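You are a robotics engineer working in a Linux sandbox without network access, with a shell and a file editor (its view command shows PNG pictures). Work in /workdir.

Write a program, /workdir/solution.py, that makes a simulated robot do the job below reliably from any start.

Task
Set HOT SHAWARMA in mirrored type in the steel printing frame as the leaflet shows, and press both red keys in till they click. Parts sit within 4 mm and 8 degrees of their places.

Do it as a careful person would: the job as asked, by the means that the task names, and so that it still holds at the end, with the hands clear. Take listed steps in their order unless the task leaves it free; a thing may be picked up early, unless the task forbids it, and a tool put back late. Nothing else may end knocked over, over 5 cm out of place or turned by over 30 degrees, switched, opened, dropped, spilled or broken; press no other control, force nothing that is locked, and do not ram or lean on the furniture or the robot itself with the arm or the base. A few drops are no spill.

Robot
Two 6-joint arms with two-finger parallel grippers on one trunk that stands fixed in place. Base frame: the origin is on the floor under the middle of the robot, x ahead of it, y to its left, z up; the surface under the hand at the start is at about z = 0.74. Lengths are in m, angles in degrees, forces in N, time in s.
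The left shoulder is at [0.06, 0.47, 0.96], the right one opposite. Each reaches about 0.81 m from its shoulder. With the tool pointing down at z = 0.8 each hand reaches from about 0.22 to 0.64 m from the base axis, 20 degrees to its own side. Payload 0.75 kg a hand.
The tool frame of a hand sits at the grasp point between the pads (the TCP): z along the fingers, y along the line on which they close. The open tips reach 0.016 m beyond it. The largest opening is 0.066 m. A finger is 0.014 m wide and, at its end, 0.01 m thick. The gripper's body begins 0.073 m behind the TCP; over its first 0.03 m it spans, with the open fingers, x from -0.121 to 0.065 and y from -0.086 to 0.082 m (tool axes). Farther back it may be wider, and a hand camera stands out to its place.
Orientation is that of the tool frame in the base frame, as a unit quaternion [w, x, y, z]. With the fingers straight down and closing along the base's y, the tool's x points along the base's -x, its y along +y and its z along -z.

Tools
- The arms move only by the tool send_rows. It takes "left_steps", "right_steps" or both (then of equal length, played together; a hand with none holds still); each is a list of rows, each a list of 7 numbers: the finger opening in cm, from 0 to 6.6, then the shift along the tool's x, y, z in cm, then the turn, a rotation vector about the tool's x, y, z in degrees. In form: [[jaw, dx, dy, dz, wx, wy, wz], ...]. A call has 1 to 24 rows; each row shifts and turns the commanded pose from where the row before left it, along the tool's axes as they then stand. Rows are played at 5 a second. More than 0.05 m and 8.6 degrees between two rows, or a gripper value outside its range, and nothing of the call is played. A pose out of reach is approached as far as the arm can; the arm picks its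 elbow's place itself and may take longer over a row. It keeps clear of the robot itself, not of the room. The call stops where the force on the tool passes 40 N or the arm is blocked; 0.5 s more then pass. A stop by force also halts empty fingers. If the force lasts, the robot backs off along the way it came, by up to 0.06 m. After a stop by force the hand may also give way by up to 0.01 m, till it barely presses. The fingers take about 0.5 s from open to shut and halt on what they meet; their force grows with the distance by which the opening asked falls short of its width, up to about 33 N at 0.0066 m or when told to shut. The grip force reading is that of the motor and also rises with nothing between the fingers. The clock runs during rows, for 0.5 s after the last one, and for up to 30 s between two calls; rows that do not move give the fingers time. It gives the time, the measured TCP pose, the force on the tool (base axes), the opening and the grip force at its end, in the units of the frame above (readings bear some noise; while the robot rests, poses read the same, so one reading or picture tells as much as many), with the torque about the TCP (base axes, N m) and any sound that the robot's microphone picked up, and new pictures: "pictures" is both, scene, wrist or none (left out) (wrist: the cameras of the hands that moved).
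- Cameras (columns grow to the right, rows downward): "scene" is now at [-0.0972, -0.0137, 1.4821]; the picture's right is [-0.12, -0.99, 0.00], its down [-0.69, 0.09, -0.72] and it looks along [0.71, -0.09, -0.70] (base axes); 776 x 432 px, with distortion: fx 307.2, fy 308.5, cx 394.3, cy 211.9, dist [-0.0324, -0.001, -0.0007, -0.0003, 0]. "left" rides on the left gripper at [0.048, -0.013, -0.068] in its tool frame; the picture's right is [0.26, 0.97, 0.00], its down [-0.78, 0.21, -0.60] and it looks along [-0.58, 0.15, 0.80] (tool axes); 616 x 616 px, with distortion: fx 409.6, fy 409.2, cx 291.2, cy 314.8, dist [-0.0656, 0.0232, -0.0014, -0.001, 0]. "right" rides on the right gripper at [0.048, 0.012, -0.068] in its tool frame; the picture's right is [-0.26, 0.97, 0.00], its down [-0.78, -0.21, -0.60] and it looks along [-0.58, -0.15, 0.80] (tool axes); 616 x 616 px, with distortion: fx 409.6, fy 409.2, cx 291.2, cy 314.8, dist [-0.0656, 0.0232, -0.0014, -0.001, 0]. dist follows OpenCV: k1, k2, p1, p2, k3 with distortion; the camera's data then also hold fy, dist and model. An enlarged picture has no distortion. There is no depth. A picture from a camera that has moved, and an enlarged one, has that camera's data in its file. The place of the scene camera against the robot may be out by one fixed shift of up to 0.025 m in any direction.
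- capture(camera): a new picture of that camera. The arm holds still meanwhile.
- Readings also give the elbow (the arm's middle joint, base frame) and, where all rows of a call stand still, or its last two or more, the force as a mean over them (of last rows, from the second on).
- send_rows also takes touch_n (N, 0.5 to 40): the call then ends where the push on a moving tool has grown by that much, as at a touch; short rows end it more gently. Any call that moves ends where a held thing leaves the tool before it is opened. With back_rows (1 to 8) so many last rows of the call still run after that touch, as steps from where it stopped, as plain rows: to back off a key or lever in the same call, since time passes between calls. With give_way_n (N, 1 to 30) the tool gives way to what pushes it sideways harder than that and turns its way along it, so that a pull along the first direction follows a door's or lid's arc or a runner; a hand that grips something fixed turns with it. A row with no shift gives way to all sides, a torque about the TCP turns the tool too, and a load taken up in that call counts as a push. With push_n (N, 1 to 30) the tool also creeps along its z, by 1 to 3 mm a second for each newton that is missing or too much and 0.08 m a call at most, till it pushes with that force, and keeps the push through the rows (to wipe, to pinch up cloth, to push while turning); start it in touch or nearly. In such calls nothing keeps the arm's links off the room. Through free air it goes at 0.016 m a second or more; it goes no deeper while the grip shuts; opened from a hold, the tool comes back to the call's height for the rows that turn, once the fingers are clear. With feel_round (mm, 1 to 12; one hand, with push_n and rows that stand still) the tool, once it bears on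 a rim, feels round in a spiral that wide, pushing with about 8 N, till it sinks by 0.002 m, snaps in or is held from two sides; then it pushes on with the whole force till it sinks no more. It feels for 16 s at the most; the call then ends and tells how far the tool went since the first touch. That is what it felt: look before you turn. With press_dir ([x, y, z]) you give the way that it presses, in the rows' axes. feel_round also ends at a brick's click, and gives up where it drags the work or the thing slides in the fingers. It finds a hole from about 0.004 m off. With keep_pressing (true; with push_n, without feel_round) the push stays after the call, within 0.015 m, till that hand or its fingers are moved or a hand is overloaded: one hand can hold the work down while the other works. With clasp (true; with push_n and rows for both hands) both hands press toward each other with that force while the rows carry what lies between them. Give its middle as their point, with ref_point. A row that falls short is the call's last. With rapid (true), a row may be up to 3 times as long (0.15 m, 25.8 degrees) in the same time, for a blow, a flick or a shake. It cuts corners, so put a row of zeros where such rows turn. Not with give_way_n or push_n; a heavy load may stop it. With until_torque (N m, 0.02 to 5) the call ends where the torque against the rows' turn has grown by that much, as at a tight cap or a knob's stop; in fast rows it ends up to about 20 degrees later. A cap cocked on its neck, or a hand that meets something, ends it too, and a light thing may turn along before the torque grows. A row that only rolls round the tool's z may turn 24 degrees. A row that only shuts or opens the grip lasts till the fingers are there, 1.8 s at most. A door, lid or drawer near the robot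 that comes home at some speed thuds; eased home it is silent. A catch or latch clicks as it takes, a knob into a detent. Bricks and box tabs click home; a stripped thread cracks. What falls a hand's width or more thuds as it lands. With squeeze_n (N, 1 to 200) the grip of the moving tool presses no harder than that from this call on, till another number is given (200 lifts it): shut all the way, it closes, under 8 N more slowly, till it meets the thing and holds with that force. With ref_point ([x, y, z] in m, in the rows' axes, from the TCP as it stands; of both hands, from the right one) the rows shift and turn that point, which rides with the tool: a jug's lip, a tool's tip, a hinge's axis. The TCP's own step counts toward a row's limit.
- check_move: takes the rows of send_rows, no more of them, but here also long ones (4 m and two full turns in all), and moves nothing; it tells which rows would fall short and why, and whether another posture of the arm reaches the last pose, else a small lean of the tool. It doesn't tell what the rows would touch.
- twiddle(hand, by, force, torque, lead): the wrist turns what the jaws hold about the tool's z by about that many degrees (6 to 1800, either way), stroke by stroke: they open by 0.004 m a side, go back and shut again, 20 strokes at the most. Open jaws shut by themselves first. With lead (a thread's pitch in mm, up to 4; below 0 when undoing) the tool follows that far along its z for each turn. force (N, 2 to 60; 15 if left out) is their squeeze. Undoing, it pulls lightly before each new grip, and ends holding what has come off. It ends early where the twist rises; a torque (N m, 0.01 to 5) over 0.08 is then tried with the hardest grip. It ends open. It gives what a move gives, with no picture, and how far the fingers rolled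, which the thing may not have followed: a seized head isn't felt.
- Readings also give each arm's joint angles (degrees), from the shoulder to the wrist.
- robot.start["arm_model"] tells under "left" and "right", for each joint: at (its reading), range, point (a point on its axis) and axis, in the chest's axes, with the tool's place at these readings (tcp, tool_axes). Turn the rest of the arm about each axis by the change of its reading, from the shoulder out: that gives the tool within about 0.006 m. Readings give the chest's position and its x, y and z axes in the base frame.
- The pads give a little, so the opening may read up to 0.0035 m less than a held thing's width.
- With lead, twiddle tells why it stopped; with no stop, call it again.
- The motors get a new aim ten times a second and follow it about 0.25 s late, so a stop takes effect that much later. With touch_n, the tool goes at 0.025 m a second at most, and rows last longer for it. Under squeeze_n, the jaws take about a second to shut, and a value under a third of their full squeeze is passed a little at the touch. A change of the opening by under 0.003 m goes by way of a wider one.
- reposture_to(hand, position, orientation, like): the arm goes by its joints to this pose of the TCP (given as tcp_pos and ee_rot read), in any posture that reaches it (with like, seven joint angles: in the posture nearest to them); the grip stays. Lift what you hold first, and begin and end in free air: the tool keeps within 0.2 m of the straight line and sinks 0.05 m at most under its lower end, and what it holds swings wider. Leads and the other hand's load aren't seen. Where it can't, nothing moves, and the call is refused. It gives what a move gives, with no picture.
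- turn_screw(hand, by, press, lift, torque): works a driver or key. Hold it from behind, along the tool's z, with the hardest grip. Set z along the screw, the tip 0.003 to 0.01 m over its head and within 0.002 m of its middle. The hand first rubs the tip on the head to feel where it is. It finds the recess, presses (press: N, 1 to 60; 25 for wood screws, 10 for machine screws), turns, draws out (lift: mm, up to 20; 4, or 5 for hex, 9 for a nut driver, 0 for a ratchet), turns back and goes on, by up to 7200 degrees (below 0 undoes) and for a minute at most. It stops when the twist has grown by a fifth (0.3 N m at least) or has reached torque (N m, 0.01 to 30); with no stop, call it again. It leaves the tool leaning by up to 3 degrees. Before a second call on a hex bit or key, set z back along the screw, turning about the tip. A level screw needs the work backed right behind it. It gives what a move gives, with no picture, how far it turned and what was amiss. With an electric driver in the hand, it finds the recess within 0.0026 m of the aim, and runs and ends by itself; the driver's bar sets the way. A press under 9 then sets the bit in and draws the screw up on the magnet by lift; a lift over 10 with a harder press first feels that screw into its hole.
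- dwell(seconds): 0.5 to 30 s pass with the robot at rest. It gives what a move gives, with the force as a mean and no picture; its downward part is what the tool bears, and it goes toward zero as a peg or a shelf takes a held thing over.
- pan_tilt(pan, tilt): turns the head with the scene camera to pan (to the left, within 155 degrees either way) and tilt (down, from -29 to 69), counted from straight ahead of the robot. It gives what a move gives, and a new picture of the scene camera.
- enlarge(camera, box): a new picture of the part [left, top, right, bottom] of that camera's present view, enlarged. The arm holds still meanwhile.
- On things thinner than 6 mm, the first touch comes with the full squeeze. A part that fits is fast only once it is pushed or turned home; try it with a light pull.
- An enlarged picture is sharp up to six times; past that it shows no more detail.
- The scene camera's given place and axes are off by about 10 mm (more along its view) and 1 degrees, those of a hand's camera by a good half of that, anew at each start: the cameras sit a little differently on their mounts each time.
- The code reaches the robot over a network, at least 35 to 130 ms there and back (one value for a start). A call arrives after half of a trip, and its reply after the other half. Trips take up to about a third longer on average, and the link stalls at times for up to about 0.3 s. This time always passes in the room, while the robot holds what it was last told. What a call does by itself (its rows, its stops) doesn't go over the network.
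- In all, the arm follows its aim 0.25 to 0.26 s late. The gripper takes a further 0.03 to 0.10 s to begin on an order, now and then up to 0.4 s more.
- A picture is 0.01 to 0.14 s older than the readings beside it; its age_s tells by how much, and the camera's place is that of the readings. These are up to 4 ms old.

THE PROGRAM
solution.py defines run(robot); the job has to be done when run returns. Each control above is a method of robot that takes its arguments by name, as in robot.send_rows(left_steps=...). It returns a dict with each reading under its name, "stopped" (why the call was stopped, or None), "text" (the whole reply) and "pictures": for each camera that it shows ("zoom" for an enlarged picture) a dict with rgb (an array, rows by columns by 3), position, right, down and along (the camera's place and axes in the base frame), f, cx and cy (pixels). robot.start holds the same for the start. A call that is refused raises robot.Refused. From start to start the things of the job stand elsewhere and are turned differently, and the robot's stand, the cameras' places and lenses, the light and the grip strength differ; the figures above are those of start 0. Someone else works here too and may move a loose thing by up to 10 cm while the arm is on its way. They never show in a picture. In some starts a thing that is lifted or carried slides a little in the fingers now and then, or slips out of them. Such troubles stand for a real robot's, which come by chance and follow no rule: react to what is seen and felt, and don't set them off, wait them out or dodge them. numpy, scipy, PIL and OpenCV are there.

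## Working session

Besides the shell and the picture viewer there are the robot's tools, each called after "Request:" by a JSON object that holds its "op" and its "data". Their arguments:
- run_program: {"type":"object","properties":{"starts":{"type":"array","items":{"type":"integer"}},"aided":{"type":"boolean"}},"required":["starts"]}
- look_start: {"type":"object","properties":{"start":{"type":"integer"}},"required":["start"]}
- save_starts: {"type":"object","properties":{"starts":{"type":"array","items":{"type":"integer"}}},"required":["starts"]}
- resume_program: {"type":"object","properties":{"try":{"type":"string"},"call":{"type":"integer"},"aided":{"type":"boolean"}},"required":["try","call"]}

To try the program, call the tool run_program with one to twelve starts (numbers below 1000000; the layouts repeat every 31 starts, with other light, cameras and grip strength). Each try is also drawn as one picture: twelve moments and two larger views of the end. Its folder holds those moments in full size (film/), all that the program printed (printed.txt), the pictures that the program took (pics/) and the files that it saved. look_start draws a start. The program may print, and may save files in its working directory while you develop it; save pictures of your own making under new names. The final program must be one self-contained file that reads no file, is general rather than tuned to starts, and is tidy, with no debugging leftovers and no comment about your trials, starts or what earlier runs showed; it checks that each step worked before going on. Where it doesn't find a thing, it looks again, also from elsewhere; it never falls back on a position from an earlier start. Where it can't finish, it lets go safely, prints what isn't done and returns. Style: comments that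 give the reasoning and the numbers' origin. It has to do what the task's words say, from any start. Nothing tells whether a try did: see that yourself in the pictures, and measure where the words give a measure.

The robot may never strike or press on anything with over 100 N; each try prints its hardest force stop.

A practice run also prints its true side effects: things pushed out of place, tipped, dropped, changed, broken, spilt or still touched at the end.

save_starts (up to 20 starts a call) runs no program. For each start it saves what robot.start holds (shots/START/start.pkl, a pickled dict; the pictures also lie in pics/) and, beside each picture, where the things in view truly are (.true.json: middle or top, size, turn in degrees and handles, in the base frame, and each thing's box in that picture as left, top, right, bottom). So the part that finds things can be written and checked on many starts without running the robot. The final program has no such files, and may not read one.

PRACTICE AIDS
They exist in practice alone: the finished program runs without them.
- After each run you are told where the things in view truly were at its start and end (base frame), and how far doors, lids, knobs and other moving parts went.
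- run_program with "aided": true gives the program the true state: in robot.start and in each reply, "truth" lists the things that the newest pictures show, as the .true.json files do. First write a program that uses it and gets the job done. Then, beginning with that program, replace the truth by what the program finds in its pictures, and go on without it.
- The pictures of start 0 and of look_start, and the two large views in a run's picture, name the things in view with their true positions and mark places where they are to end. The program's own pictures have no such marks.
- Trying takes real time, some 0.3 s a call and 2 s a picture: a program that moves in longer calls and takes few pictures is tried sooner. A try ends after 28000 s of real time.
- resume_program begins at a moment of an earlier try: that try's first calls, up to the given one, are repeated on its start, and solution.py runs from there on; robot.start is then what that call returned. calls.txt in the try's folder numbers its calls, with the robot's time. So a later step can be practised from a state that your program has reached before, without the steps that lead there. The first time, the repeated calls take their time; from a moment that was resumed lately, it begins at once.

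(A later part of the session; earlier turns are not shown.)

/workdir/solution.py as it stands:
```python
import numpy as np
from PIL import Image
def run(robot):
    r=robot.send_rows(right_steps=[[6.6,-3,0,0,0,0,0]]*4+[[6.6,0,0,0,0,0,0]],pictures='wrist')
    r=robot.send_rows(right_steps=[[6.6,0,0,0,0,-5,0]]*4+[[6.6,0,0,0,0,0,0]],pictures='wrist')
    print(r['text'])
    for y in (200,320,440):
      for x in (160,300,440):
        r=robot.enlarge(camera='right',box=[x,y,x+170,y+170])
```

View /tmp/leaf.png

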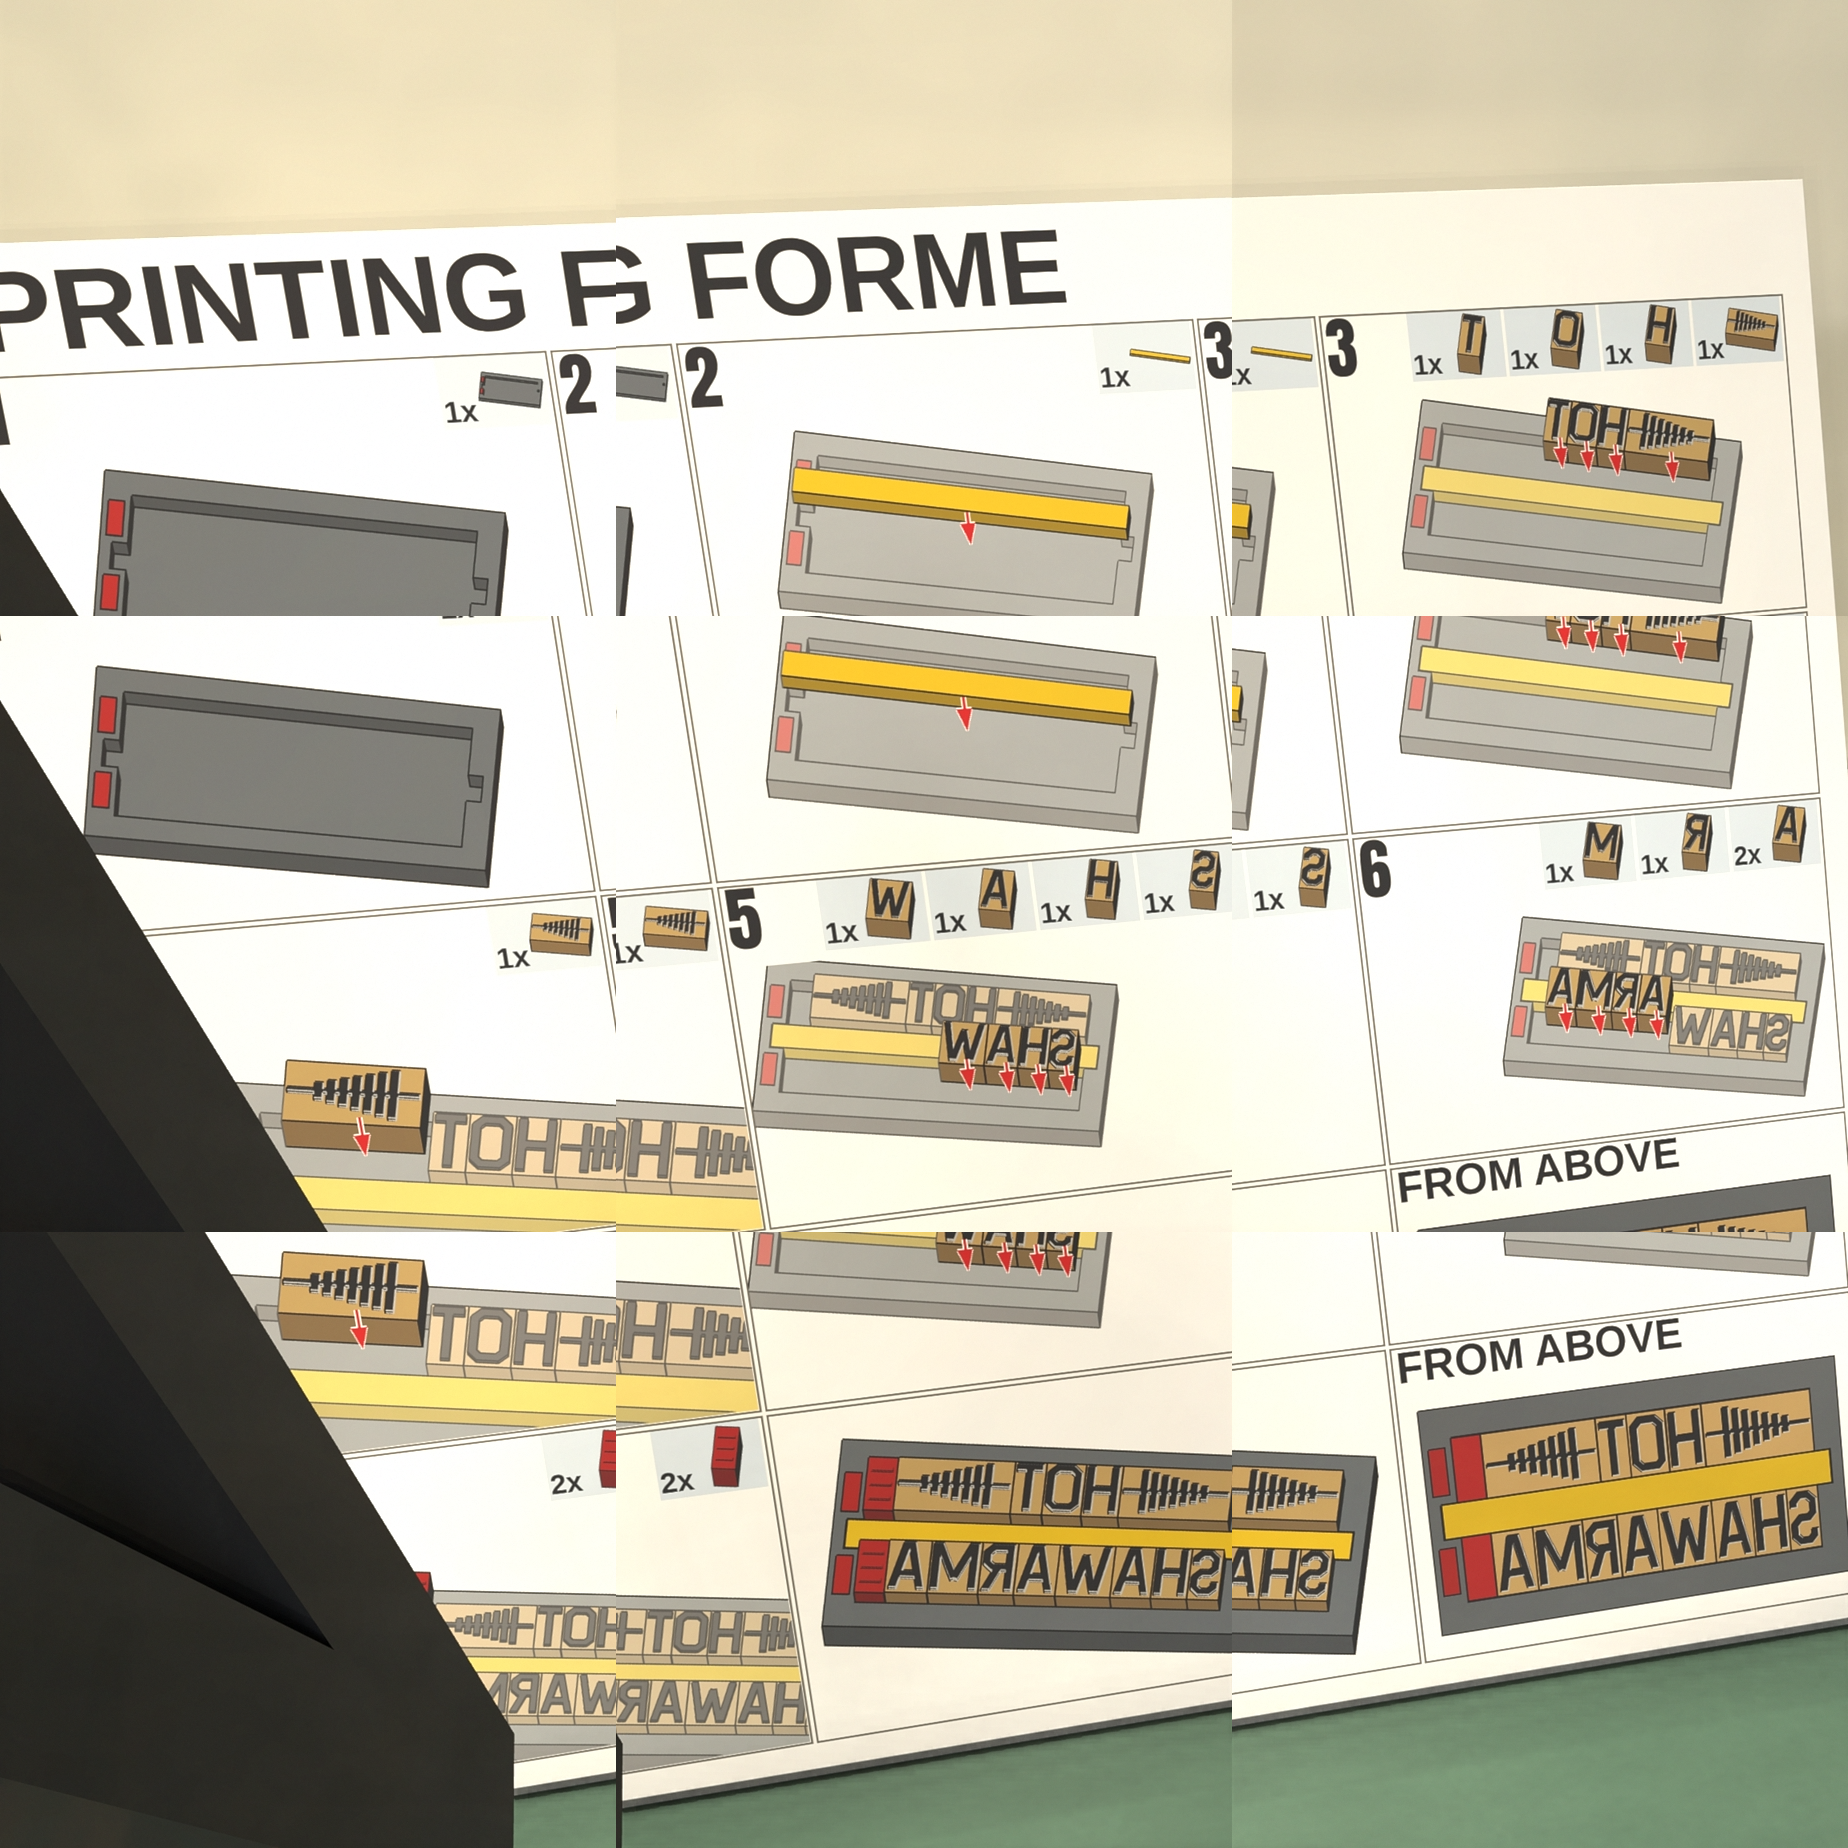

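```bash
cd /workdir; cat > lay.py <<'EOF'
import json,glob,pickle,numpy as np
for s in range(16):
    T={}
    for c in ('scene','right','left'):
        for t in json.load(open(f'shots/{s}/pics/000_{c}.true.json'))['things']:
            T[(t['name'],tuple(t['centre']))]=t
    st=pickle.load(open(f'shots/{s}/start.pkl','rb'))
    fr=[t for t in T.values() if 'frame' in t['name']]
    bar=[t for t in T.values() if 'bar' in t['name']]
    P=np.array([t['centre'] for t in T.values()])
    dl=np.hypot(P[:,0]-.06,P[:,1]-.47);dr=np.hypot(P[:,0]-.06,P[:,1]+.47)
    print(s,len(T),'frame',[(t['centre'],t['yaw']) for t in fr],'bar',[(t['centre'][:2],t['yaw']) for t in bar],'x',P[:,0].min(),P[:,0].max(),'y',P[:,1].min(),P[:,1].max(),'far',np.sort(np.minimum(dl,dr))[::-1][:6].round(2), st['head pan, tilt'], st['chest position'])
print(set(t['name'] for t in T.values()))
EOF
python3 lay.py
python3 -c "
from PIL import Image
W=Image.new('RGB',(776*2,432*4))
for i in range(8):
    W.paste(Image.open(f'shots/{i+2}/pics/000_scene.png'),((i%2)*776,(i//2)*432))
W.save('/tmp/a.png')
"
```

```text
0 16 frame [([0.322, -0.143, 0.749], -89.0)] bar [([0.321, -0.339], -40.0)] x 0.249 0.592 y -0.355 0.122 far [0.66 0.62 0.62 0.61 0.56 0.55] [-7.1, 44.2] [0.0001, 0.0002, 0.9599]
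1 16 frame [([0.324, -0.026, 0.749], -89.0)] bar [([0.352, -0.187], 15.0)] x 0.283 0.632 y -0.23 0.175 far [0.7  0.66 0.64 0.61 0.61 0.61] [-23.0, 48.5] [-0.0, 0.0001, 0.96]
2 16 frame [([0.306, -0.186, 0.749], -84.0)] bar [([0.4, -0.358], -156.0)] x 0.261 0.593 y -0.358 0.108 far [0.67 0.64 0.63 0.62 0.61 0.6 ] [-17.9, 54.6] [-0.0001, 0.0001, 0.96]
3 16 frame [([0.294, -0.147, 0.749], -87.0)] bar [([0.358, -0.318], 1.0)] x 0.243 0.641 y -0.387 0.139 far [0.67 0.66 0.64 0.58 0.55 0.55] [0.0, 60.6] [-0.0002, -0.0002, 0.9601]
4 16 frame [([0.302, -0.081, 0.749], -106.0)] bar [([0.324, -0.243], -10.0)] x 0.302 0.625 y -0.339 0.154 far [0.68 0.63 0.63 0.61 0.59 0.59] [-3.0, 52.0] [-0.0001, 0.0, 0.9599]
5 16 frame [([0.324, 0.061, 0.749], -90.0)] bar [([0.343, -0.103], -4.0)] x 0.243 0.584 y -0.19 0.311 far [0.7  0.65 0.58 0.57 0.55 0.54] [11.9, 58.1] [0.0001, -0.0001, 0.96]
6 16 frame [([0.29, -0.069, 0.749], -90.0)] bar [([0.392, -0.127], 85.0)] x 0.253 0.607 y -0.273 0.278 far [0.67 0.64 0.62 0.59 0.56 0.55] [-6.9, 53.8] [-0.0, 0.0, 0.9598]
7 16 frame [([0.292, -0.033, 0.749], -102.0)] bar [([0.362, -0.177], 2.0)] x 0.279 0.601 y -0.29 0.174 far [0.69 0.64 0.63 0.61 0.6  0.58] [15.3, 55.2] [0.0, -0.0002, 0.9599]
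8 16 frame [([0.273, -0.052, 0.749], -86.0)] bar [([0.353, -0.209], 13.0)] x 0.273 0.578 y -0.283 0.207 far [0.69 0.63 0.62 0.59 0.54 0.54] [-17.9, 61.0] [0.0, 0.0, 0.96]
9 16 frame [([0.31, 0.005, 0.749], -90.0)] bar [([0.347, -0.17], 1.0)] x 0.253 0.584 y -0.227 0.252 far [0.66 0.62 0.6  0.57 0.54 0.53] [-7.3, 49.5] [0.0002, -0.0, 0.9602]
10 16 frame [([0.345, 0.011, 0.749], -99.0)] bar [([0.448, -0.173], -178.0)] x 0.345 0.668 y -0.225 0.231 far [0.7  0.69 0.68 0.64 0.63 0.6 ] [-16.7, 50.2] [-0.0002, -0.0001, 0.9601]
11 16 frame [([0.285, -0.039, 0.749], -89.0)] bar [([0.32, -0.253], 2.0)] x 0.285 0.612 y -0.269 0.204 far [0.69 0.64 0.62 0.61 0.58 0.56] [-3.3, 54.1] [-0.0, -0.0002, 0.9601]
12 16 frame [([0.346, 0.037, 0.749], 113.0)] bar [([0.398, -0.158], -20.0)] x 0.232 0.628 y -0.242 0.273 far [0.67 0.65 0.64 0.62 0.61 0.59] [19.4, 61.3] [0.0, -0.0001, 0.96]
13 16 frame [([0.271, -0.135, 0.749], -93.0)] bar [([0.376, -0.279], -5.0)] x 0.271 0.614 y -0.385 0.134 far [0.7  0.68 0.62 0.62 0.58 0.57] [-16.4, 45.3] [-0.0001, 0.0002, 0.96]
14 16 frame [([0.304, 0.017, 0.749], -92.0)] bar [([0.316, -0.159], -3.0)] x 0.247 0.617 y -0.193 0.282 far [0.71 0.66 0.62 0.61 0.6  0.59] [-0.9, 60.8] [-0.0002, -0.0002, 0.9599]
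15 16 frame [([0.268, -0.059, 0.749], -88.0)] bar [([0.367, -0.207], 2.0)] x 0.257 0.601 y -0.269 0.192 far [0.66 0.65 0.61 0.61 0.59 0.58] [-16.0, 56.3] [0.0001, 0.0002, 0.9601]
{'steel printing frame', 'letter t block', 'letter h block', 'spit picture block', 'letter a block', 'letter w block', 'letter r block', 'letter m block', 'yellow spacing bar', 'red locking key', 'letter o block', 'letter s block'}
```

View /tmp/a.png

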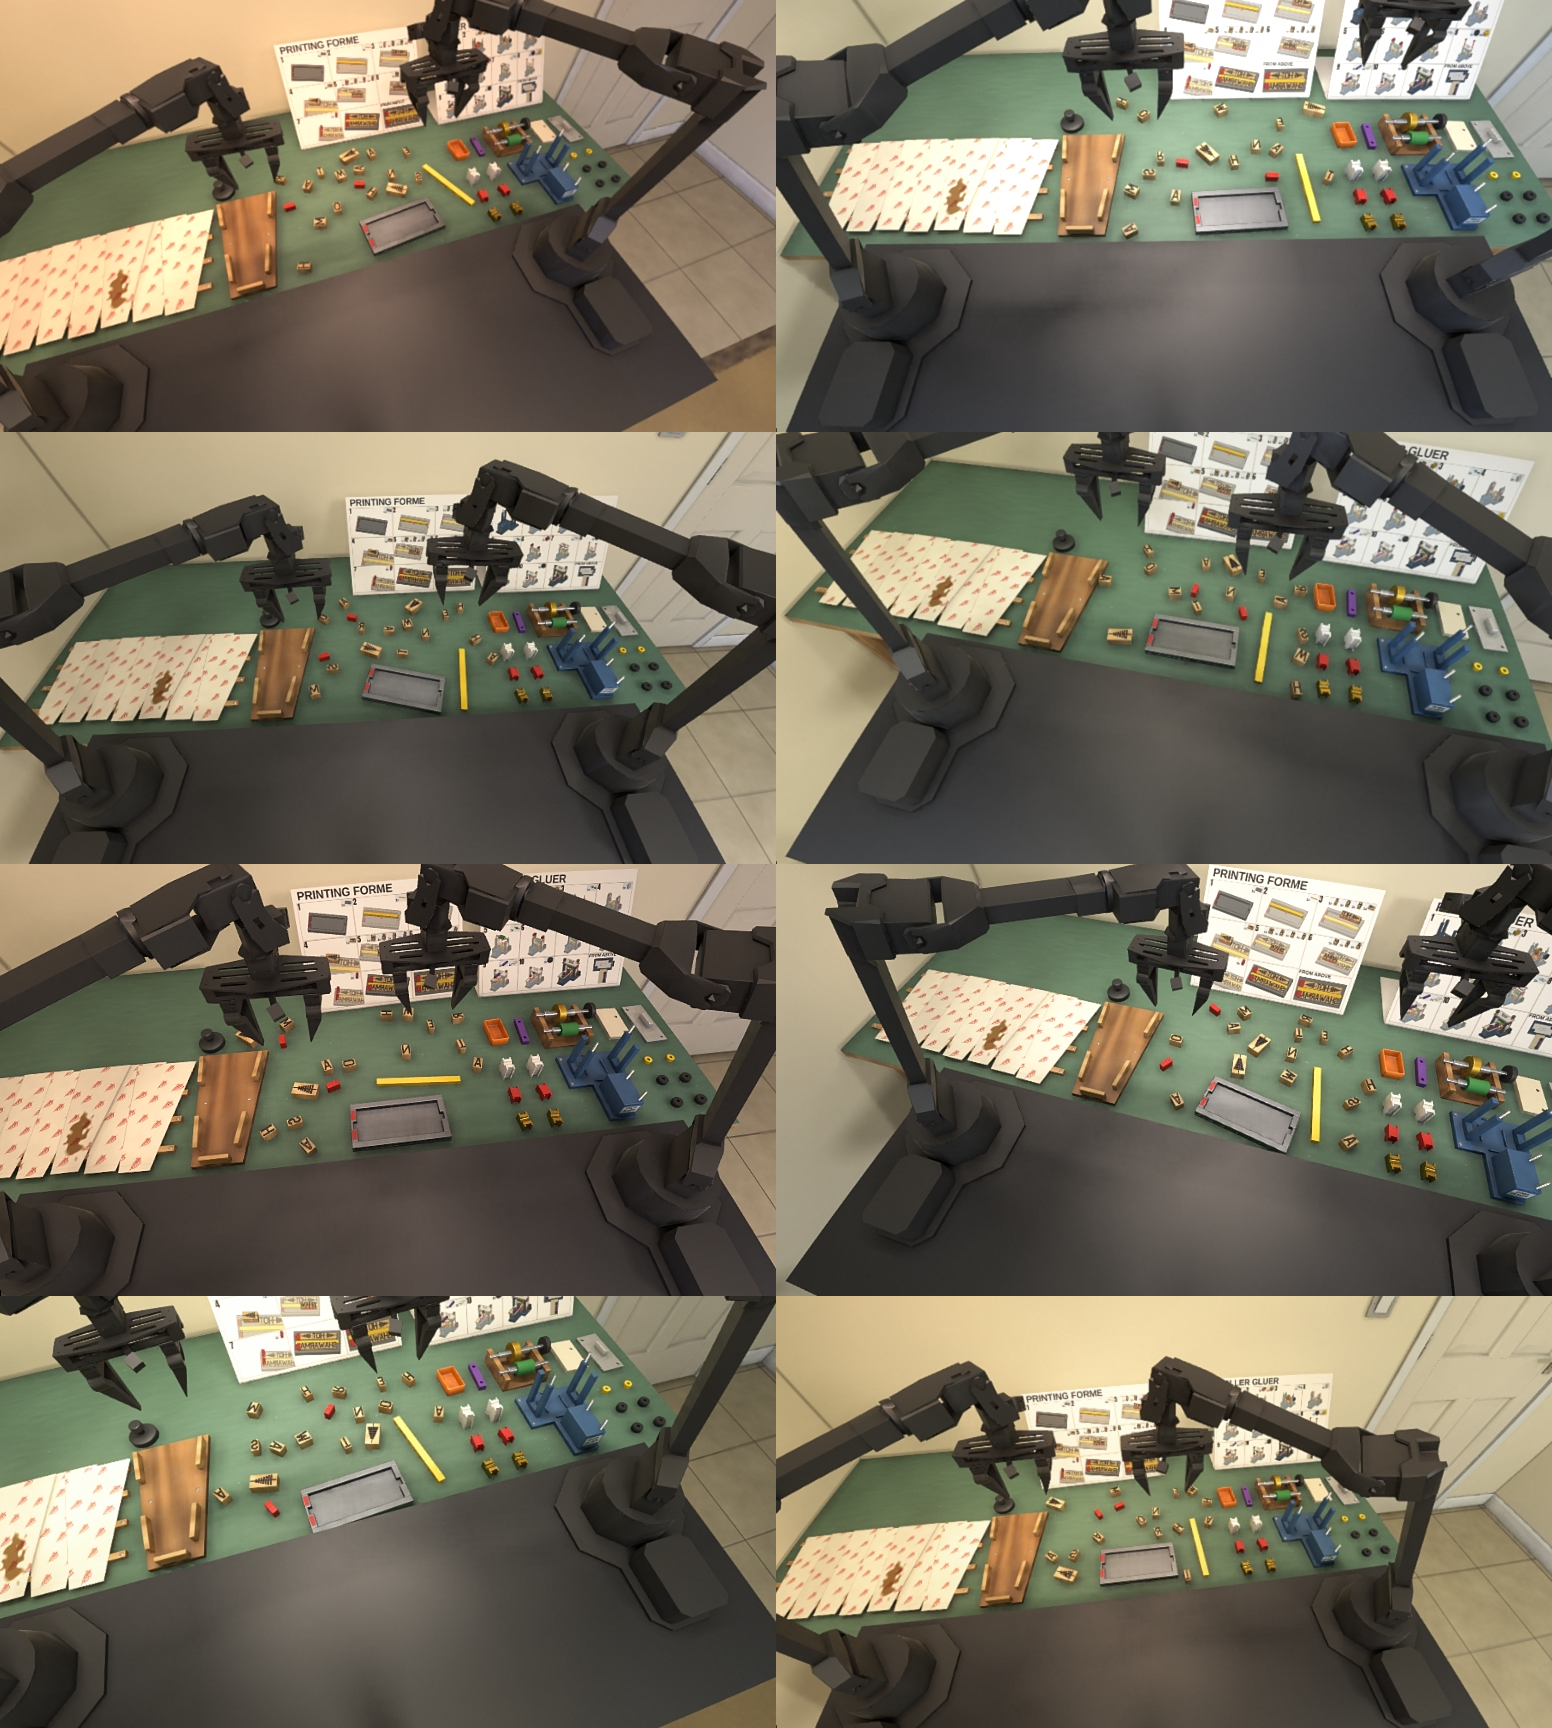

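```bash
cd /workdir; python3 -c "
from PIL import Image
W=Image.new('RGB',(776*2,432*3))
for i in range(6):
    W.paste(Image.open(f'shots/{i+10}/pics/000_scene.png'),((i%2)*776,(i//2)*432))
W.save('/tmp/a.png')
"
```

```text
(no output)
```

View /tmp/a.png

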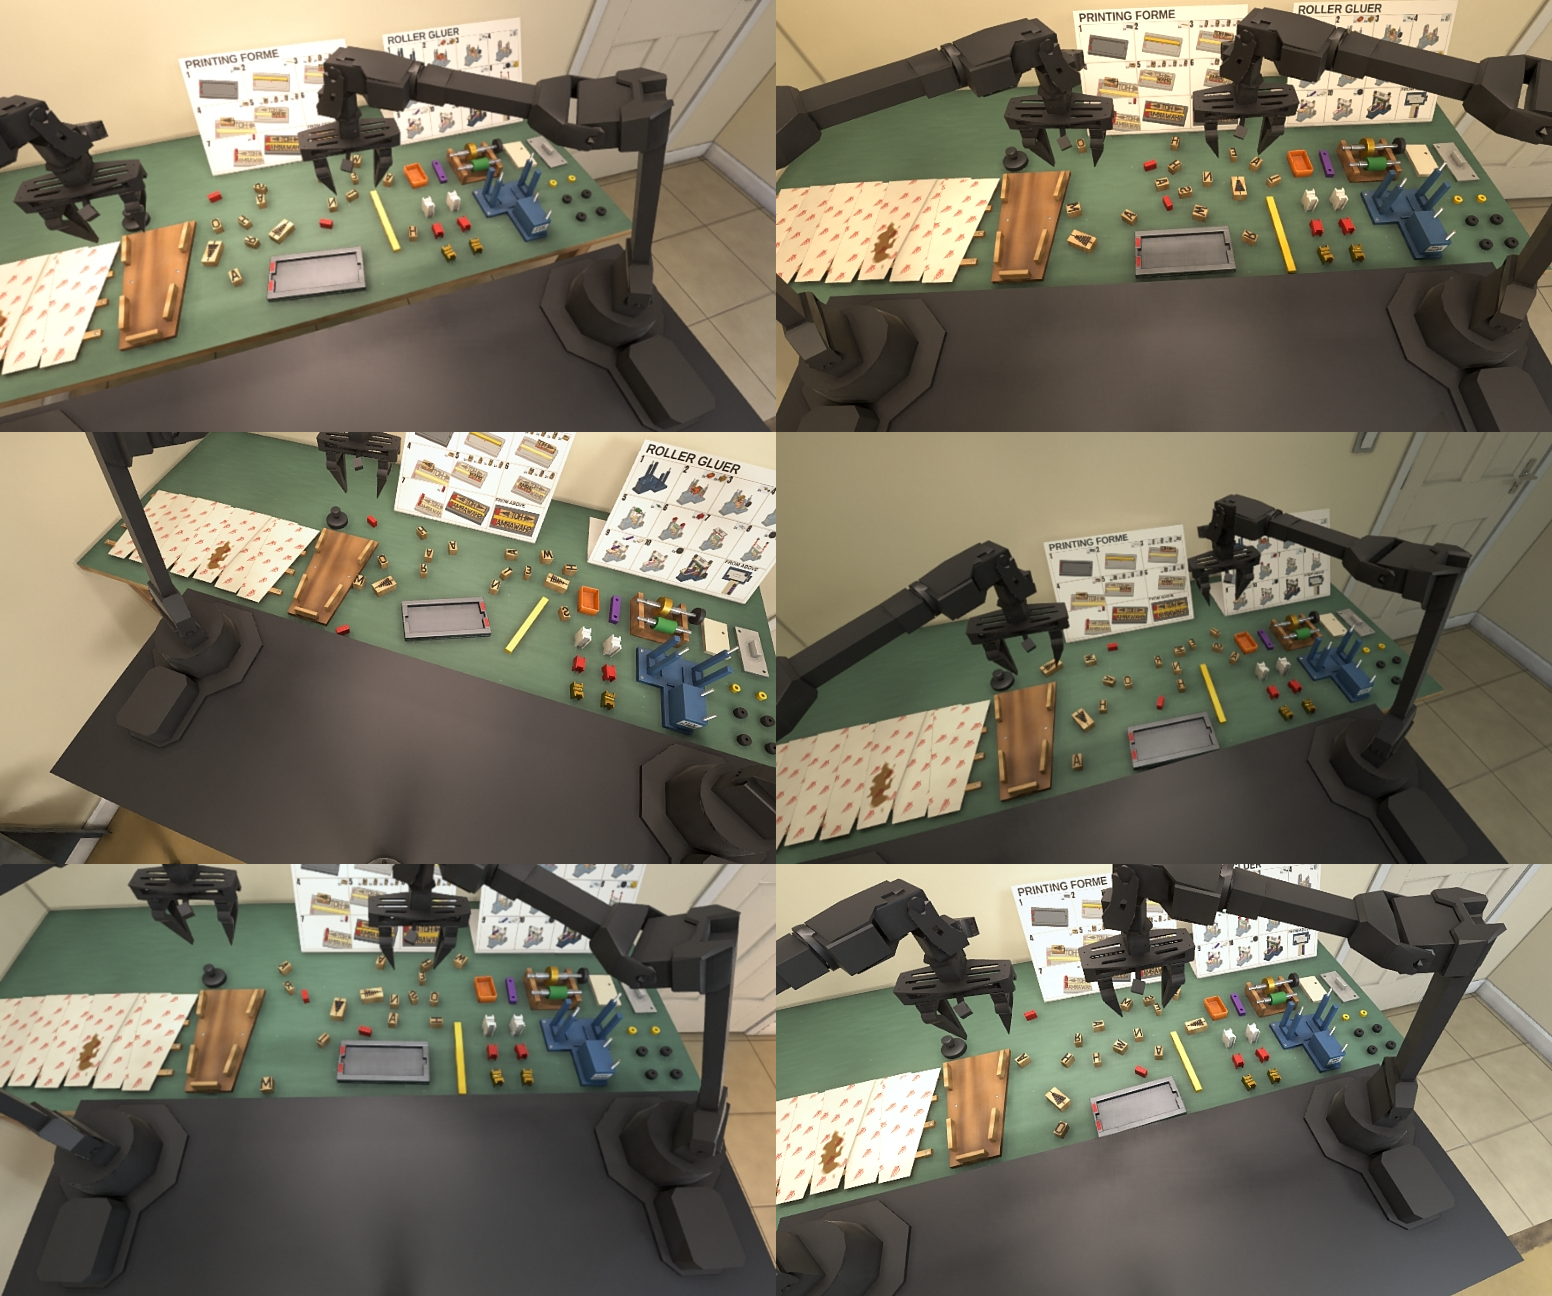

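```bash
mkdir -p /workdir/dev; cd /workdir; cat > dev/base0.py <<'EOF'
import numpy as np, time, pickle
from scipy.spatial.transform import Rotation as Rot
def quat(q): return Rot.from_quat([q[1],q[2],q[3],q[0]]).as_matrix()
def down(yaw,tilt=0):
    # yaw: heading of tool -x
    return Rot.from_euler('z',yaw,degrees=True).as_matrix()@np.diag([-1.,1,-1])@Rot.from_euler('y',-tilt,degrees=True).as_matrix()
LOG=[]
class Arm:
    def __init__(s,robot,side):
        s.r=robot;s.side=side;s.last=robot.start;s.jaw=6.6
        s.p=np.array(s.last[side+'_tcp_pos']);s.R=quat(s.last[side+'_ee_rot'])
    def pos(s): return np.array(s.last[s.side+'_tcp_pos'])
    def rot(s): return quat(s.last[s.side+'_ee_rot'])
    def rows(s,rows,**k):
        t=time.time()
        s.last=s.r.send_rows(**{s.side+'_steps':[[float(v) for v in r] for r in rows]},**k)
        for r in rows:
            s.p=s.p+s.R@np.array(r[1:4])/100; s.R=s.R@Rot.from_rotvec(r[4:7],degrees=True).as_matrix()
        LOG.append(dict(side=s.side,p=s.p,R=s.R,dt=time.time()-t,r={k:v for k,v in s.last.items() if k!='pictures'}))
        return s.last
    def go(s,p,R=None,step=0.03,ang=7,hold=0,**k):
        R=s.R if R is None else R
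        w=Rot.from_matrix(s.R.T@R).as_rotvec(degrees=True)
        d=np.array(p)-s.p
        n=max(1,int(np.ceil(max(np.linalg.norm(d)/step,np.linalg.norm(w)/ang))))
        rows=[];Rc=s.R.copy()
        for i in range(n):
            rows.append([s.jaw,*(Rc.T@d/n*100),*(w/n)]);Rc=Rc@Rot.from_rotvec(w/n,degrees=True).as_matrix()
        rows+=[[s.jaw,0,0,0,0,0,0]]*hold
        while len(rows)>24:
            s.rows(rows[:24]);rows=rows[24:]
        return s.rows(rows,**k)
    def rep(s,tag=''):
        e=(s.pos()-s.p)*1000; w=Rot.from_matrix(s.rot()@s.R.T).as_rotvec(degrees=True)
        print(tag,'t',s.last['time_s'],'cmd',(s.p*1000).round(1),'err',e.round(1),w.round(1),'F',s.last[s.side+'_ft_force'],'w',s.last[s.side+'_width'],s.last['stopped'],'dt %.2f'%LOG[-1]['dt'])
    def shot(s,box=None):
        t=time.time()
        r=s.r.capture(camera=s.side) if box is None else s.r.enlarge(camera=s.side,box=box)
        pic=r['pictures'][s.side if box is None else 'zoom']
        LOG.append(dict(side=s.side,p=s.p,R=s.R,dt=time.time()-t,r={k:v for k,v in s.last.items() if k!='pictures'},pic=pic,keys=list(r.keys())))
        return pic
def save(): pickle.dump(LOG,open('log.pkl','wb'))
EOF
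cat dev/base0.py > solution.py; cat >> solution.py <<'EOF'
def run(robot):
    a=Arm(robot,'right')
    for i in range(3):
        a.rows([[6.6,0,0,0,0,0,0]]);a.rep('zero')
    c=np.array([0.322,-0.143,0.0])
    a.go(c+[0,0,0.90],down(0));a.rep();a.shot();print(LOG[-1]['dt'],LOG[-1]['keys'])
    a.go(c+[0.03,0,0.85],down(0));a.rep();a.shot()
    a.go(c+[0,0.03,0.85],down(90));a.rep();a.shot()
    a.go(c+[0,0.05,0.80],down(90));a.rep();a.shot()
    a.go(c+[0,-0.03,0.85],down(-90));a.rep();a.shot()
    a.go(c+[0,-0.05,0.80],down(-90));a.rep();a.shot()
    for ax in range(3):
        for sg in (1,1,1,1,1,1,-1,-1,-1,-1,-1,-1):
            d=np.zeros(3);d[ax]=sg*0.001
            a.go(a.p+d);a.rep('ax%d'%ax)
            if ax==0: a.shot()
    for j in (4,3,2,0):
        a.jaw=j;a.go(a.p,hold=3);a.rep();a.shot()
    save()
EOF
```

```text
(no output)
```

Request:
{"op": "run_program", "data": {"starts": [0], "aided": true}}

```text
start 0: the program ran to its end; ended at 50 s after 72 calls; force stops 0; side effects: none; picture: runs/005_start0/film.png
truly, at the start (base frame, m): steel printing frame middle [0.322, -0.143, 0.749], turned -89.0 degrees; yellow spacing bar middle [0.321, -0.339, 0.746], turned -40.0 degrees; spit picture block middle [0.553, -0.226, 0.752], turned 56.0 degrees; letter h block middle [0.538, 0.095, 0.752], turned -126.0 degrees; letter o block middle [0.447, -0.146, 0.752], turned -126.0 degrees; letter t block middle [0.442, -0.281, 0.752], turned -179.0 degrees; spit picture block middle [0.471, 0.011, 0.752], turned -67.0 degrees; letter s block middle [0.592, -0.15, 0.752], turned 66.0 degrees; letter h block middle [0.484, -0.271, 0.752], turned -40.0 degrees; letter a block middle [0.534, 0.013, 0.752], turned -38.0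 degrees; letter w block middle [0.512, -0.152, 0.752], turned 170.0 degrees; letter a block middle [0.536, -0.355, 0.752], turned 150.0 degrees; letter r block middle [0.353, 0.122, 0.752], turned -141.0 degrees; letter m block middle [0.359, 0.012, 0.752], turned 150.0 degrees; letter a block middle [0.249, 0.106, 0.752], turned -42.0 degrees; red locking key middle [0.453, 0.074, 0.75], turned -168.0 degrees
truly, at the end (base frame, m): steel printing frame middle [0.322, -0.143, 0.749], turned -89.0 degrees; yellow spacing bar middle [0.321, -0.339, 0.746], turned -40.0 degrees; spit picture block middle [0.553, -0.226, 0.752], turned 56.0 degrees; letter h block middle [0.538, 0.095, 0.752], turned -126.0 degrees; letter o block middle [0.447, -0.146, 0.752], turned -126.0 degrees; spit picture block middle [0.471, 0.011, 0.752], turned -67.0 degrees; letter s block middle [0.592, -0.15, 0.752], turned 66.0 degrees; letter a block middle [0.534, 0.013, 0.752], turned -38.0 degrees; letter w block middle [0.512, -0.152, 0.752], turned 170.0 degrees; letter r block middle [0.353, 0.122, 0.752], turned -141.0 degrees; letter m block middle [0.359, 0.012, 0.752], turned 150.0 degrees; letter a block middle [0.249, 0.106, 0.752], turned -42.0 degrees; red locking key middle [0.453, 0.074, 0.75], turned -168.0 degrees; red locking key middle [0.416, -0.066, 0.75], turned 105.0 degrees; letter n block middle [0.478, -0.21, 0.752], turned 86.0 degrees; red top bearing middle [0.325, -0.435, 0.75], turned -93.0 degrees
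[ 0.5 -0.2  0.2] F [-1.5, -2.4, 0.9] w 0.0657 None dt 0.76
ax1 t 31.1 cmd [ 322. -188.  800.] err [ 0.8 -0.2  1.3] [ 0.4 -0.2  0.2] F [-1.3, -1.4, 0.8] w 0.0657 None dt 1.24
ax1 t 31.8 cmd [ 322. -189.  800.] err [0.9 0.8 1.3] [ 0.4 -0.2  0.2] F [-1.7, -1.0, 0.3] w 0.0657 None dt 0.61
ax1 t 32.5 cmd [ 322. -190.  800.] err [0.9 1.9 1.3] [ 0.4 -0.2  0.2] F [-0.2, 0.4, 0.0] w 0.0657 None dt 0.67
ax1 t 33.3 cmd [ 322. -191.  800.] err [1.1 3.1 1.3] [ 0.5 -0.3  0.2] F [0.6, 0.8, 0.1] w 0.0657 None dt 0.78
ax1 t 34.0 cmd [ 322. -192.  800.] err [1.2 4.2 1.3] [ 0.5 -0.3  0.2] F [0.0, 0.8, -0.3] w 0.0657 None dt 0.76
ax1 t 34.8 cmd [ 322. -193.  800.] err [0.7 4.7 0.9] [ 0.5 -0.3  0.2] F [0.6, 1.1, -0.5] w 0.0657 None dt 0.74
ax2 t 35.5 cmd [ 322. -193.  801.] err [ 0.5  4.3 -0.1] [ 0.4 -0.2  0.2] F [1.2, 1.3, -1.4] w 0.0657 None dt 0.78
ax2 t 36.3 cmd [ 322. -193.  802.] err [ 0.4  3.5 -1. ] [0.3 0.  0.1] F [1.0, 1.7, -0.6] w 0.0657 None dt 1.27
ax2 t 37.0 cmd [ 322. -193.  803.] err [ 0.4  3.  -1.9] [0.2 0.  0.1] F [1.2, 1.6, -1.8] w 0.0657 None dt 0.74
ax2 t 37.8 cmd [ 322. -193.  804.] err [-0.1  2.5 -3.3] [0.1 0.1 0.2] F [0.9, 1.9, -1.3] w 0.0657 None dt 0.68
ax2 t 38.5 cmd [ 322. -193.  805.] err [-0.5  1.7 -3.9] [-0.   0.3  0.1] F [1.1, 1.8, -1.7] w 0.0657 None dt 0.66
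ax2 t 39.3 cmd [ 322. -193.  806.] err [-0.2  2.2 -3.9] [-0.   0.2  0.1] F [0.9, 1.0, -1.6] w 0.0657 None dt 0.67
ax2 t 40.0 cmd [ 322. -193.  805.] err [-0.3  2.1 -2.9] [-0.   0.2  0.1] F [1.6, 1.9, -1.0] w 0.0657 None dt 0.76
ax2 t 40.8 cmd [ 322. -193.  804.] err [ 0.1  2.5 -1.9] [0.2 0.1 0.2] F [1.3, 1.8, -0.2] w 0.0657 None dt 0.65
ax2 t 41.5 cmd [ 322. -193.  803.] err [ 0.2  2.5 -0.8] [0.3 0.  0.2] F [0.7, 1.3, -0.1] w 0.0657 None dt 1.18
ax2 t 42.3 cmd [ 322. -193.  802.] err [0.5 2.8 0. ] [ 0.4 -0.2  0.1] F [1.4, 0.4, 0.5] w 0.0657 None dt 0.77
ax2 t 43.0 cmd [ 322. -193.  801.] err [1.  3.2 0.9] [ 0.5 -0.3  0.1] F [1.9, 0.5, 0.1] w 0.0657 None dt 0.76
ax2 t 43.8 cmd [ 322. -193.  800.] err [1.  3.2 1.4] [ 0.6 -0.4  0.1] F [0.7, 1.1, 0.5] w 0.0657 None dt 0.76
 t 45.3 cmd [ 322. -193.  800.] err [0.4 2.2 1.4] [ 0.4 -0.2  0.2] F [0.6, -0.6, -0.2] w 0.0398 None dt 1.28
 t 46.9 cmd [ 322. -193.  800.] err [0.3 2.6 1.4] [ 0.5 -0.2  0.2] F [0.3, 1.1, -0.7] w 0.0301 None dt 1.12
 t 48.5 cmd [ 322. -193.  800.] err [-0.3  1.6  1.2] [0.2 0.  0.2] F [-1.2, -1.5, 1.0] w 0.02 None dt 1.04
 t 50.1 cmd [ 322. -193.  800.] err [-0.5  1.9  1.2] [0.2 0.1 0.2] F [-0.3, -0.1, 0.2] w 0.0 None dt 1.35
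```

```bash
cd /workdir; d=$(ls -d runs/* | tail -1); ls $d; cat $d/printed.txt
```

```text
calls.txt
film
film.png
log.pkl
pics
printed.txt
solution.py
zero t 0.8 cmd [ 326.7 -132.9 1008.3] err [-0.4 -0.7  0.2] [-0.2  0.1  0. ] F [-1.0, -0.3, -0.5] w 0.0657 None dt 0.72
zero t 1.6 cmd [ 326.7 -132.9 1008.3] err [-0.4 -0.7  0.2] [-0.2  0.1  0. ] F [-0.8, -1.8, -0.3] w 0.0657 None dt 0.65
zero t 2.3 cmd [ 326.7 -132.9 1008.3] err [-0.4 -0.7  0.2] [-0.2  0.1  0. ] F [-1.3, -0.6, -0.8] w 0.0657 None dt 0.64
 t 3.6 cmd [ 322. -143.  900.] err [-0.9  2.3  5.1] [ 0.3 -0.2  0.3] F [-0.3, -0.2, 1.3] w 0.0657 None dt 1.11
1.7759582996368408 ['stopped', 'text', 'taken', 'truth', 'pictures']
 t 4.7 cmd [ 352. -143.  850.] err [-2.  -2.2  2. ] [ 0.1  0.  -0.1] F [-1.1, -2.0, 1.3] w 0.0657 None dt 0.86
 t 7.8 cmd [ 322. -113.  850.] err [ 1.9 -1.9  1.9] [-0.2 -0.  -0.6] F [-1.0, -2.6, 1.6] w 0.0657 None dt 2.09
 t 8.8 cmd [322. -93. 800.] err [ 0.1 -2.1  2.8] [-0.3  0.2  0. ] F [-1.0, -1.6, -0.1] w 0.0657 None dt 0.84
 t 15.2 cmd [ 322. -173.  850.] err [-0.2  2.7 -4.6] [-0.1  0.1  0.8] F [1.7, 2.4, -0.8] w 0.0657 None dt 1.49
 t 16.2 cmd [ 322. -193.  800.] err [2.1 5.  5.7] [ 0.9 -0.7  0.1] F [0.8, 0.8, 0.4] w 0.0657 None dt 0.88
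ax0 t 17.0 cmd [ 323. -193.  800.] err [1.  4.5 3.9] [ 0.8 -0.5  0.2] F [-1.0, 1.1, 0.3] w 0.0657 None dt 0.60
ax0 t 17.8 cmd [ 324. -193.  800.] err [0.4 3.8 3.6] [ 0.6 -0.5  0.2] F [-1.2, -1.6, 0.9] w 0.0657 None dt 0.73
ax0 t 18.6 cmd [ 325. -193.  800.] err [0.3 2.6 3.3] [ 0.7 -0.4  0.2] F [-0.3, -0.8, 0.5] w 0.0657 None dt 0.71
ax0 t 19.4 cmd [ 326. -193.  800.] err [-1.2  2.   1.5] [ 0.5 -0.3  0.1] F [-1.7, -1.3, 0.7] w 0.0657 None dt 0.82
ax0 t 20.2 cmd [ 327. -193.  800.] err [-1.7  1.5  1.4] [ 0.4 -0.2  0.1] F [-2.3, -1.3, 0.6] w 0.0657 None dt 0.79
ax0 t 21.0 cmd [ 328. -193.  800.] err [-1.9  1.9  2.1] [ 0.5 -0.2  0.2] F [-2.5, -1.4, 0.5] w 0.0657 None dt 0.83
ax0 t 21.8 cmd [ 327. -193.  800.] err [-0.7  1.9  2.1] [ 0.5 -0.2  0.2] F [-1.1, -1.5, 0.6] w 0.0657 None dt 0.67
ax0 t 22.6 cmd [ 326. -193.  800.] err [0.4 2.  2.1] [ 0.5 -0.3  0.2] F [-0.7, -1.1, 0.6] w 0.0657 None dt 0.68
ax0 t 23.4 cmd [ 325. -193.  800.] err [1.5 2.2 2.1] [ 0.5 -0.3  0.2] F [-0.6, -0.3, 1.1] w 0.0657 None dt 0.56
ax0 t 24.2 cmd [ 324. -193.  800.] err [2.5 2.2 2. ] [ 0.5 -0.3  0.2] F [1.2, -0.2, -0.4] w 0.0657 None dt 0.67
ax0 t 25.0 cmd [ 323. -193.  800.] err [2.7 1.8 1. ] [ 0.5 -0.2  0.2] F [1.9, 0.1, -0.4] w 0.0657 None dt 0.79
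ax0 t 25.8 cmd [ 322. -193.  800.] err [3.4 1.7 0.9] [ 0.4 -0.2 -0. ] F [1.1, 1.1, -0.9] w 0.0657 None dt 0.60
ax1 t 26.6 cmd [ 322. -192.  800.] err [2.5 0.8 0.8] [ 0.4 -0.2 -0. ] F [0.7, 0.2, 0.5] w 0.0657 None dt 0.63
ax1 t 27.3 cmd [ 322. -191.  800.] err [2.1 0.1 0.8] [ 0.4 -0.2 -0. ] F [-0.5, -0.2, -1.0] w 0.0657 None dt 0.68
ax1 t 28.1 cmd [ 322. -190.  800.] err [ 2.  -0.6  0.7] [ 0.4 -0.2 -0. ] F [0.1, -0.7, 0.9] w 0.0657 None dt 0.68
ax1 t 28.8 cmd [ 322. -189.  800.] err [ 1.1 -0.7  0.8] [ 0.4 -0.2  0.2] F [-0.5, -1.7, 1.3] w 0.0657 None dt 0.69
ax1 t 29.6 cmd [ 322. -188.  800.] err [ 1.  -1.4  0.9] [ 0.4 -0.2 -0. ] F [-0.8, -2.1, 0.4] w 0.0657 None dt 0.68
ax1 t 30.3 cmd [ 322. -187.  800.] err [ 1.  -1.1  1.3] [ 0.5 -0.2  0.2] F [-1.5, -2.4, 0.9] w 0.0657 None dt 0.76
ax1 t 31.1 cmd [ 322. -188.  800.] err [ 0.8 -0.2  1.3] [ 0.4 -0.2  0.2] F [-1.3, -1.4, 0.8] w 0.0657 None dt 1.24
ax1 t 31.8 cmd [ 322. -189.  800.] err [0.9 0.8 1.3] [ 0.4 -0.2  0.2] F [-1.7, -1.0, 0.3] w 0.0657 None dt 0.61
ax1 t 32.5 cmd [ 322. -190.  800.] err [0.9 1.9 1.3] [ 0.4 -0.2  0.2] F [-0.2, 0.4, 0.0] w 0.0657 None dt 0.67
ax1 t 33.3 cmd [ 322. -191.  800.] err [1.1 3.1 1.3] [ 0.5 -0.3  0.2] F [0.6, 0.8, 0.1] w 0.0657 None dt 0.78
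ax1 t 34.0 cmd [ 322. -192.  800.] err [1.2 4.2 1.3] [ 0.5 -0.3  0.2] F [0.0, 0.8, -0.3] w 0.0657 None dt 0.76
ax1 t 34.8 cmd [ 322. -193.  800.] err [0.7 4.7 0.9] [ 0.5 -0.3  0.2] F [0.6, 1.1, -0.5] w 0.0657 None dt 0.74
ax2 t 35.5 cmd [ 322. -193.  801.] err [ 0.5  4.3 -0.1] [ 0.4 -0.2  0.2] F [1.2, 1.3, -1.4] w 0.0657 None dt 0.78
ax2 t 36.3 cmd [ 322. -193.  802.] err [ 0.4  3.5 -1. ] [0.3 0.  0.1] F [1.0, 1.7, -0.6] w 0.0657 None dt 1.27
ax2 t 37.0 cmd [ 322. -193.  803.] err [ 0.4  3.  -1.9] [0.2 0.  0.1] F [1.2, 1.6, -1.8] w 0.0657 None dt 0.74
ax2 t 37.8 cmd [ 322. -193.  804.] err [-0.1  2.5 -3.3] [0.1 0.1 0.2] F [0.9, 1.9, -1.3] w 0.0657 None dt 0.68
ax2 t 38.5 cmd [ 322. -193.  805.] err [-0.5  1.7 -3.9] [-0.   0.3  0.1] F [1.1, 1.8, -1.7] w 0.0657 None dt 0.66
ax2 t 39.3 cmd [ 322. -193.  806.] err [-0.2  2.2 -3.9] [-0.   0.2  0.1] F [0.9, 1.0, -1.6] w 0.0657 None dt 0.67
ax2 t 40.0 cmd [ 322. -193.  805.] err [-0.3  2.1 -2.9] [-0.   0.2  0.1] F [1.6, 1.9, -1.0] w 0.0657 None dt 0.76
ax2 t 40.8 cmd [ 322. -193.  804.] err [ 0.1  2.5 -1.9] [0.2 0.1 0.2] F [1.3, 1.8, -0.2] w 0.0657 None dt 0.65
ax2 t 41.5 cmd [ 322. -193.  803.] err [ 0.2  2.5 -0.8] [0.3 0.  0.2] F [0.7, 1.3, -0.1] w 0.0657 None dt 1.18
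ax2 t 42.3 cmd [ 322. -193.  802.] err [0.5 2.8 0. ] [ 0.4 -0.2  0.1] F [1.4, 0.4, 0.5] w 0.0657 None dt 0.77
ax2 t 43.0 cmd [ 322. -193.  801.] err [1.  3.2 0.9] [ 0.5 -0.3  0.1] F [1.9, 0.5, 0.1] w 0.0657 None dt 0.76
ax2 t 43.8 cmd [ 322. -193.  800.] err [1.  3.2 1.4] [ 0.6 -0.4  0.1] F [0.7, 1.1, 0.5] w 0.0657 None dt 0.76
 t 45.3 cmd [ 322. -193.  800.] err [0.4 2.2 1.4] [ 0.4 -0.2  0.2] F [0.6, -0.6, -0.2] w 0.0398 None dt 1.28
 t 46.9 cmd [ 322. -193.  800.] err [0.3 2.6 1.4] [ 0.5 -0.2  0.2] F [0.3, 1.1, -0.7] w 0.0301 None dt 1.12
 t 48.5 cmd [ 322. -193.  800.] err [-0.3  1.6  1.2] [0.2 0.  0.2] F [-1.2, -1.5, 1.0] w 0.02 None dt 1.04
 t 50.1 cmd [ 322. -193.  800.] err [-0.5  1.9  1.2] [0.2 0.1 0.2] F [-0.3, -0.1, 0.2] w 0.0 None dt 1.35
```

```bash
cd /workdir; ls runs/005_start0/pics | grep png | tr '\n' ' '; python3 -c "
from PIL import Image
W=Image.new('RGB',(616*3,616*2))
for i,k in enumerate([1,3,4,6,20,22]):
    W.paste(Image.open(f'runs/005_start0/pics/{k:03d}_right.png'),((i%3)*616,(i//3)*616))
W.save('/tmp/a.png')
"
```

```text
000_left.png 000_right.png 000_scene.png 005_right.png 007_right.png 010_right.png 012_right.png 016_right.png 018_right.png 020_right.png 022_right.png 024_right.png 027_right.png 029_right.png 031_right.png 033_right.png 035_right.png 037_right.png 039_right.png 042_right.png 044_right.png 073_right.png 076_right.png 078_right.png 080_right.png Traceback (most recent call last):
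  File "<string>", line 5, in <module>
    W.paste(Image.open(f'runs/005_start0/pics/{k:03d}_right.png'),((i%3)*616,(i//3)*616))
            ~~~~~~~~~~^^^^^^^^^^^^^^^^^^^^^^^^^^^^^^^^^^^^^^^^^^^
    fp = builtins.open(filename, "rb")
FileNotFoundError: [Errno 2] No such file or directory: 'runs/005_start0/pics/001_right.png'
```

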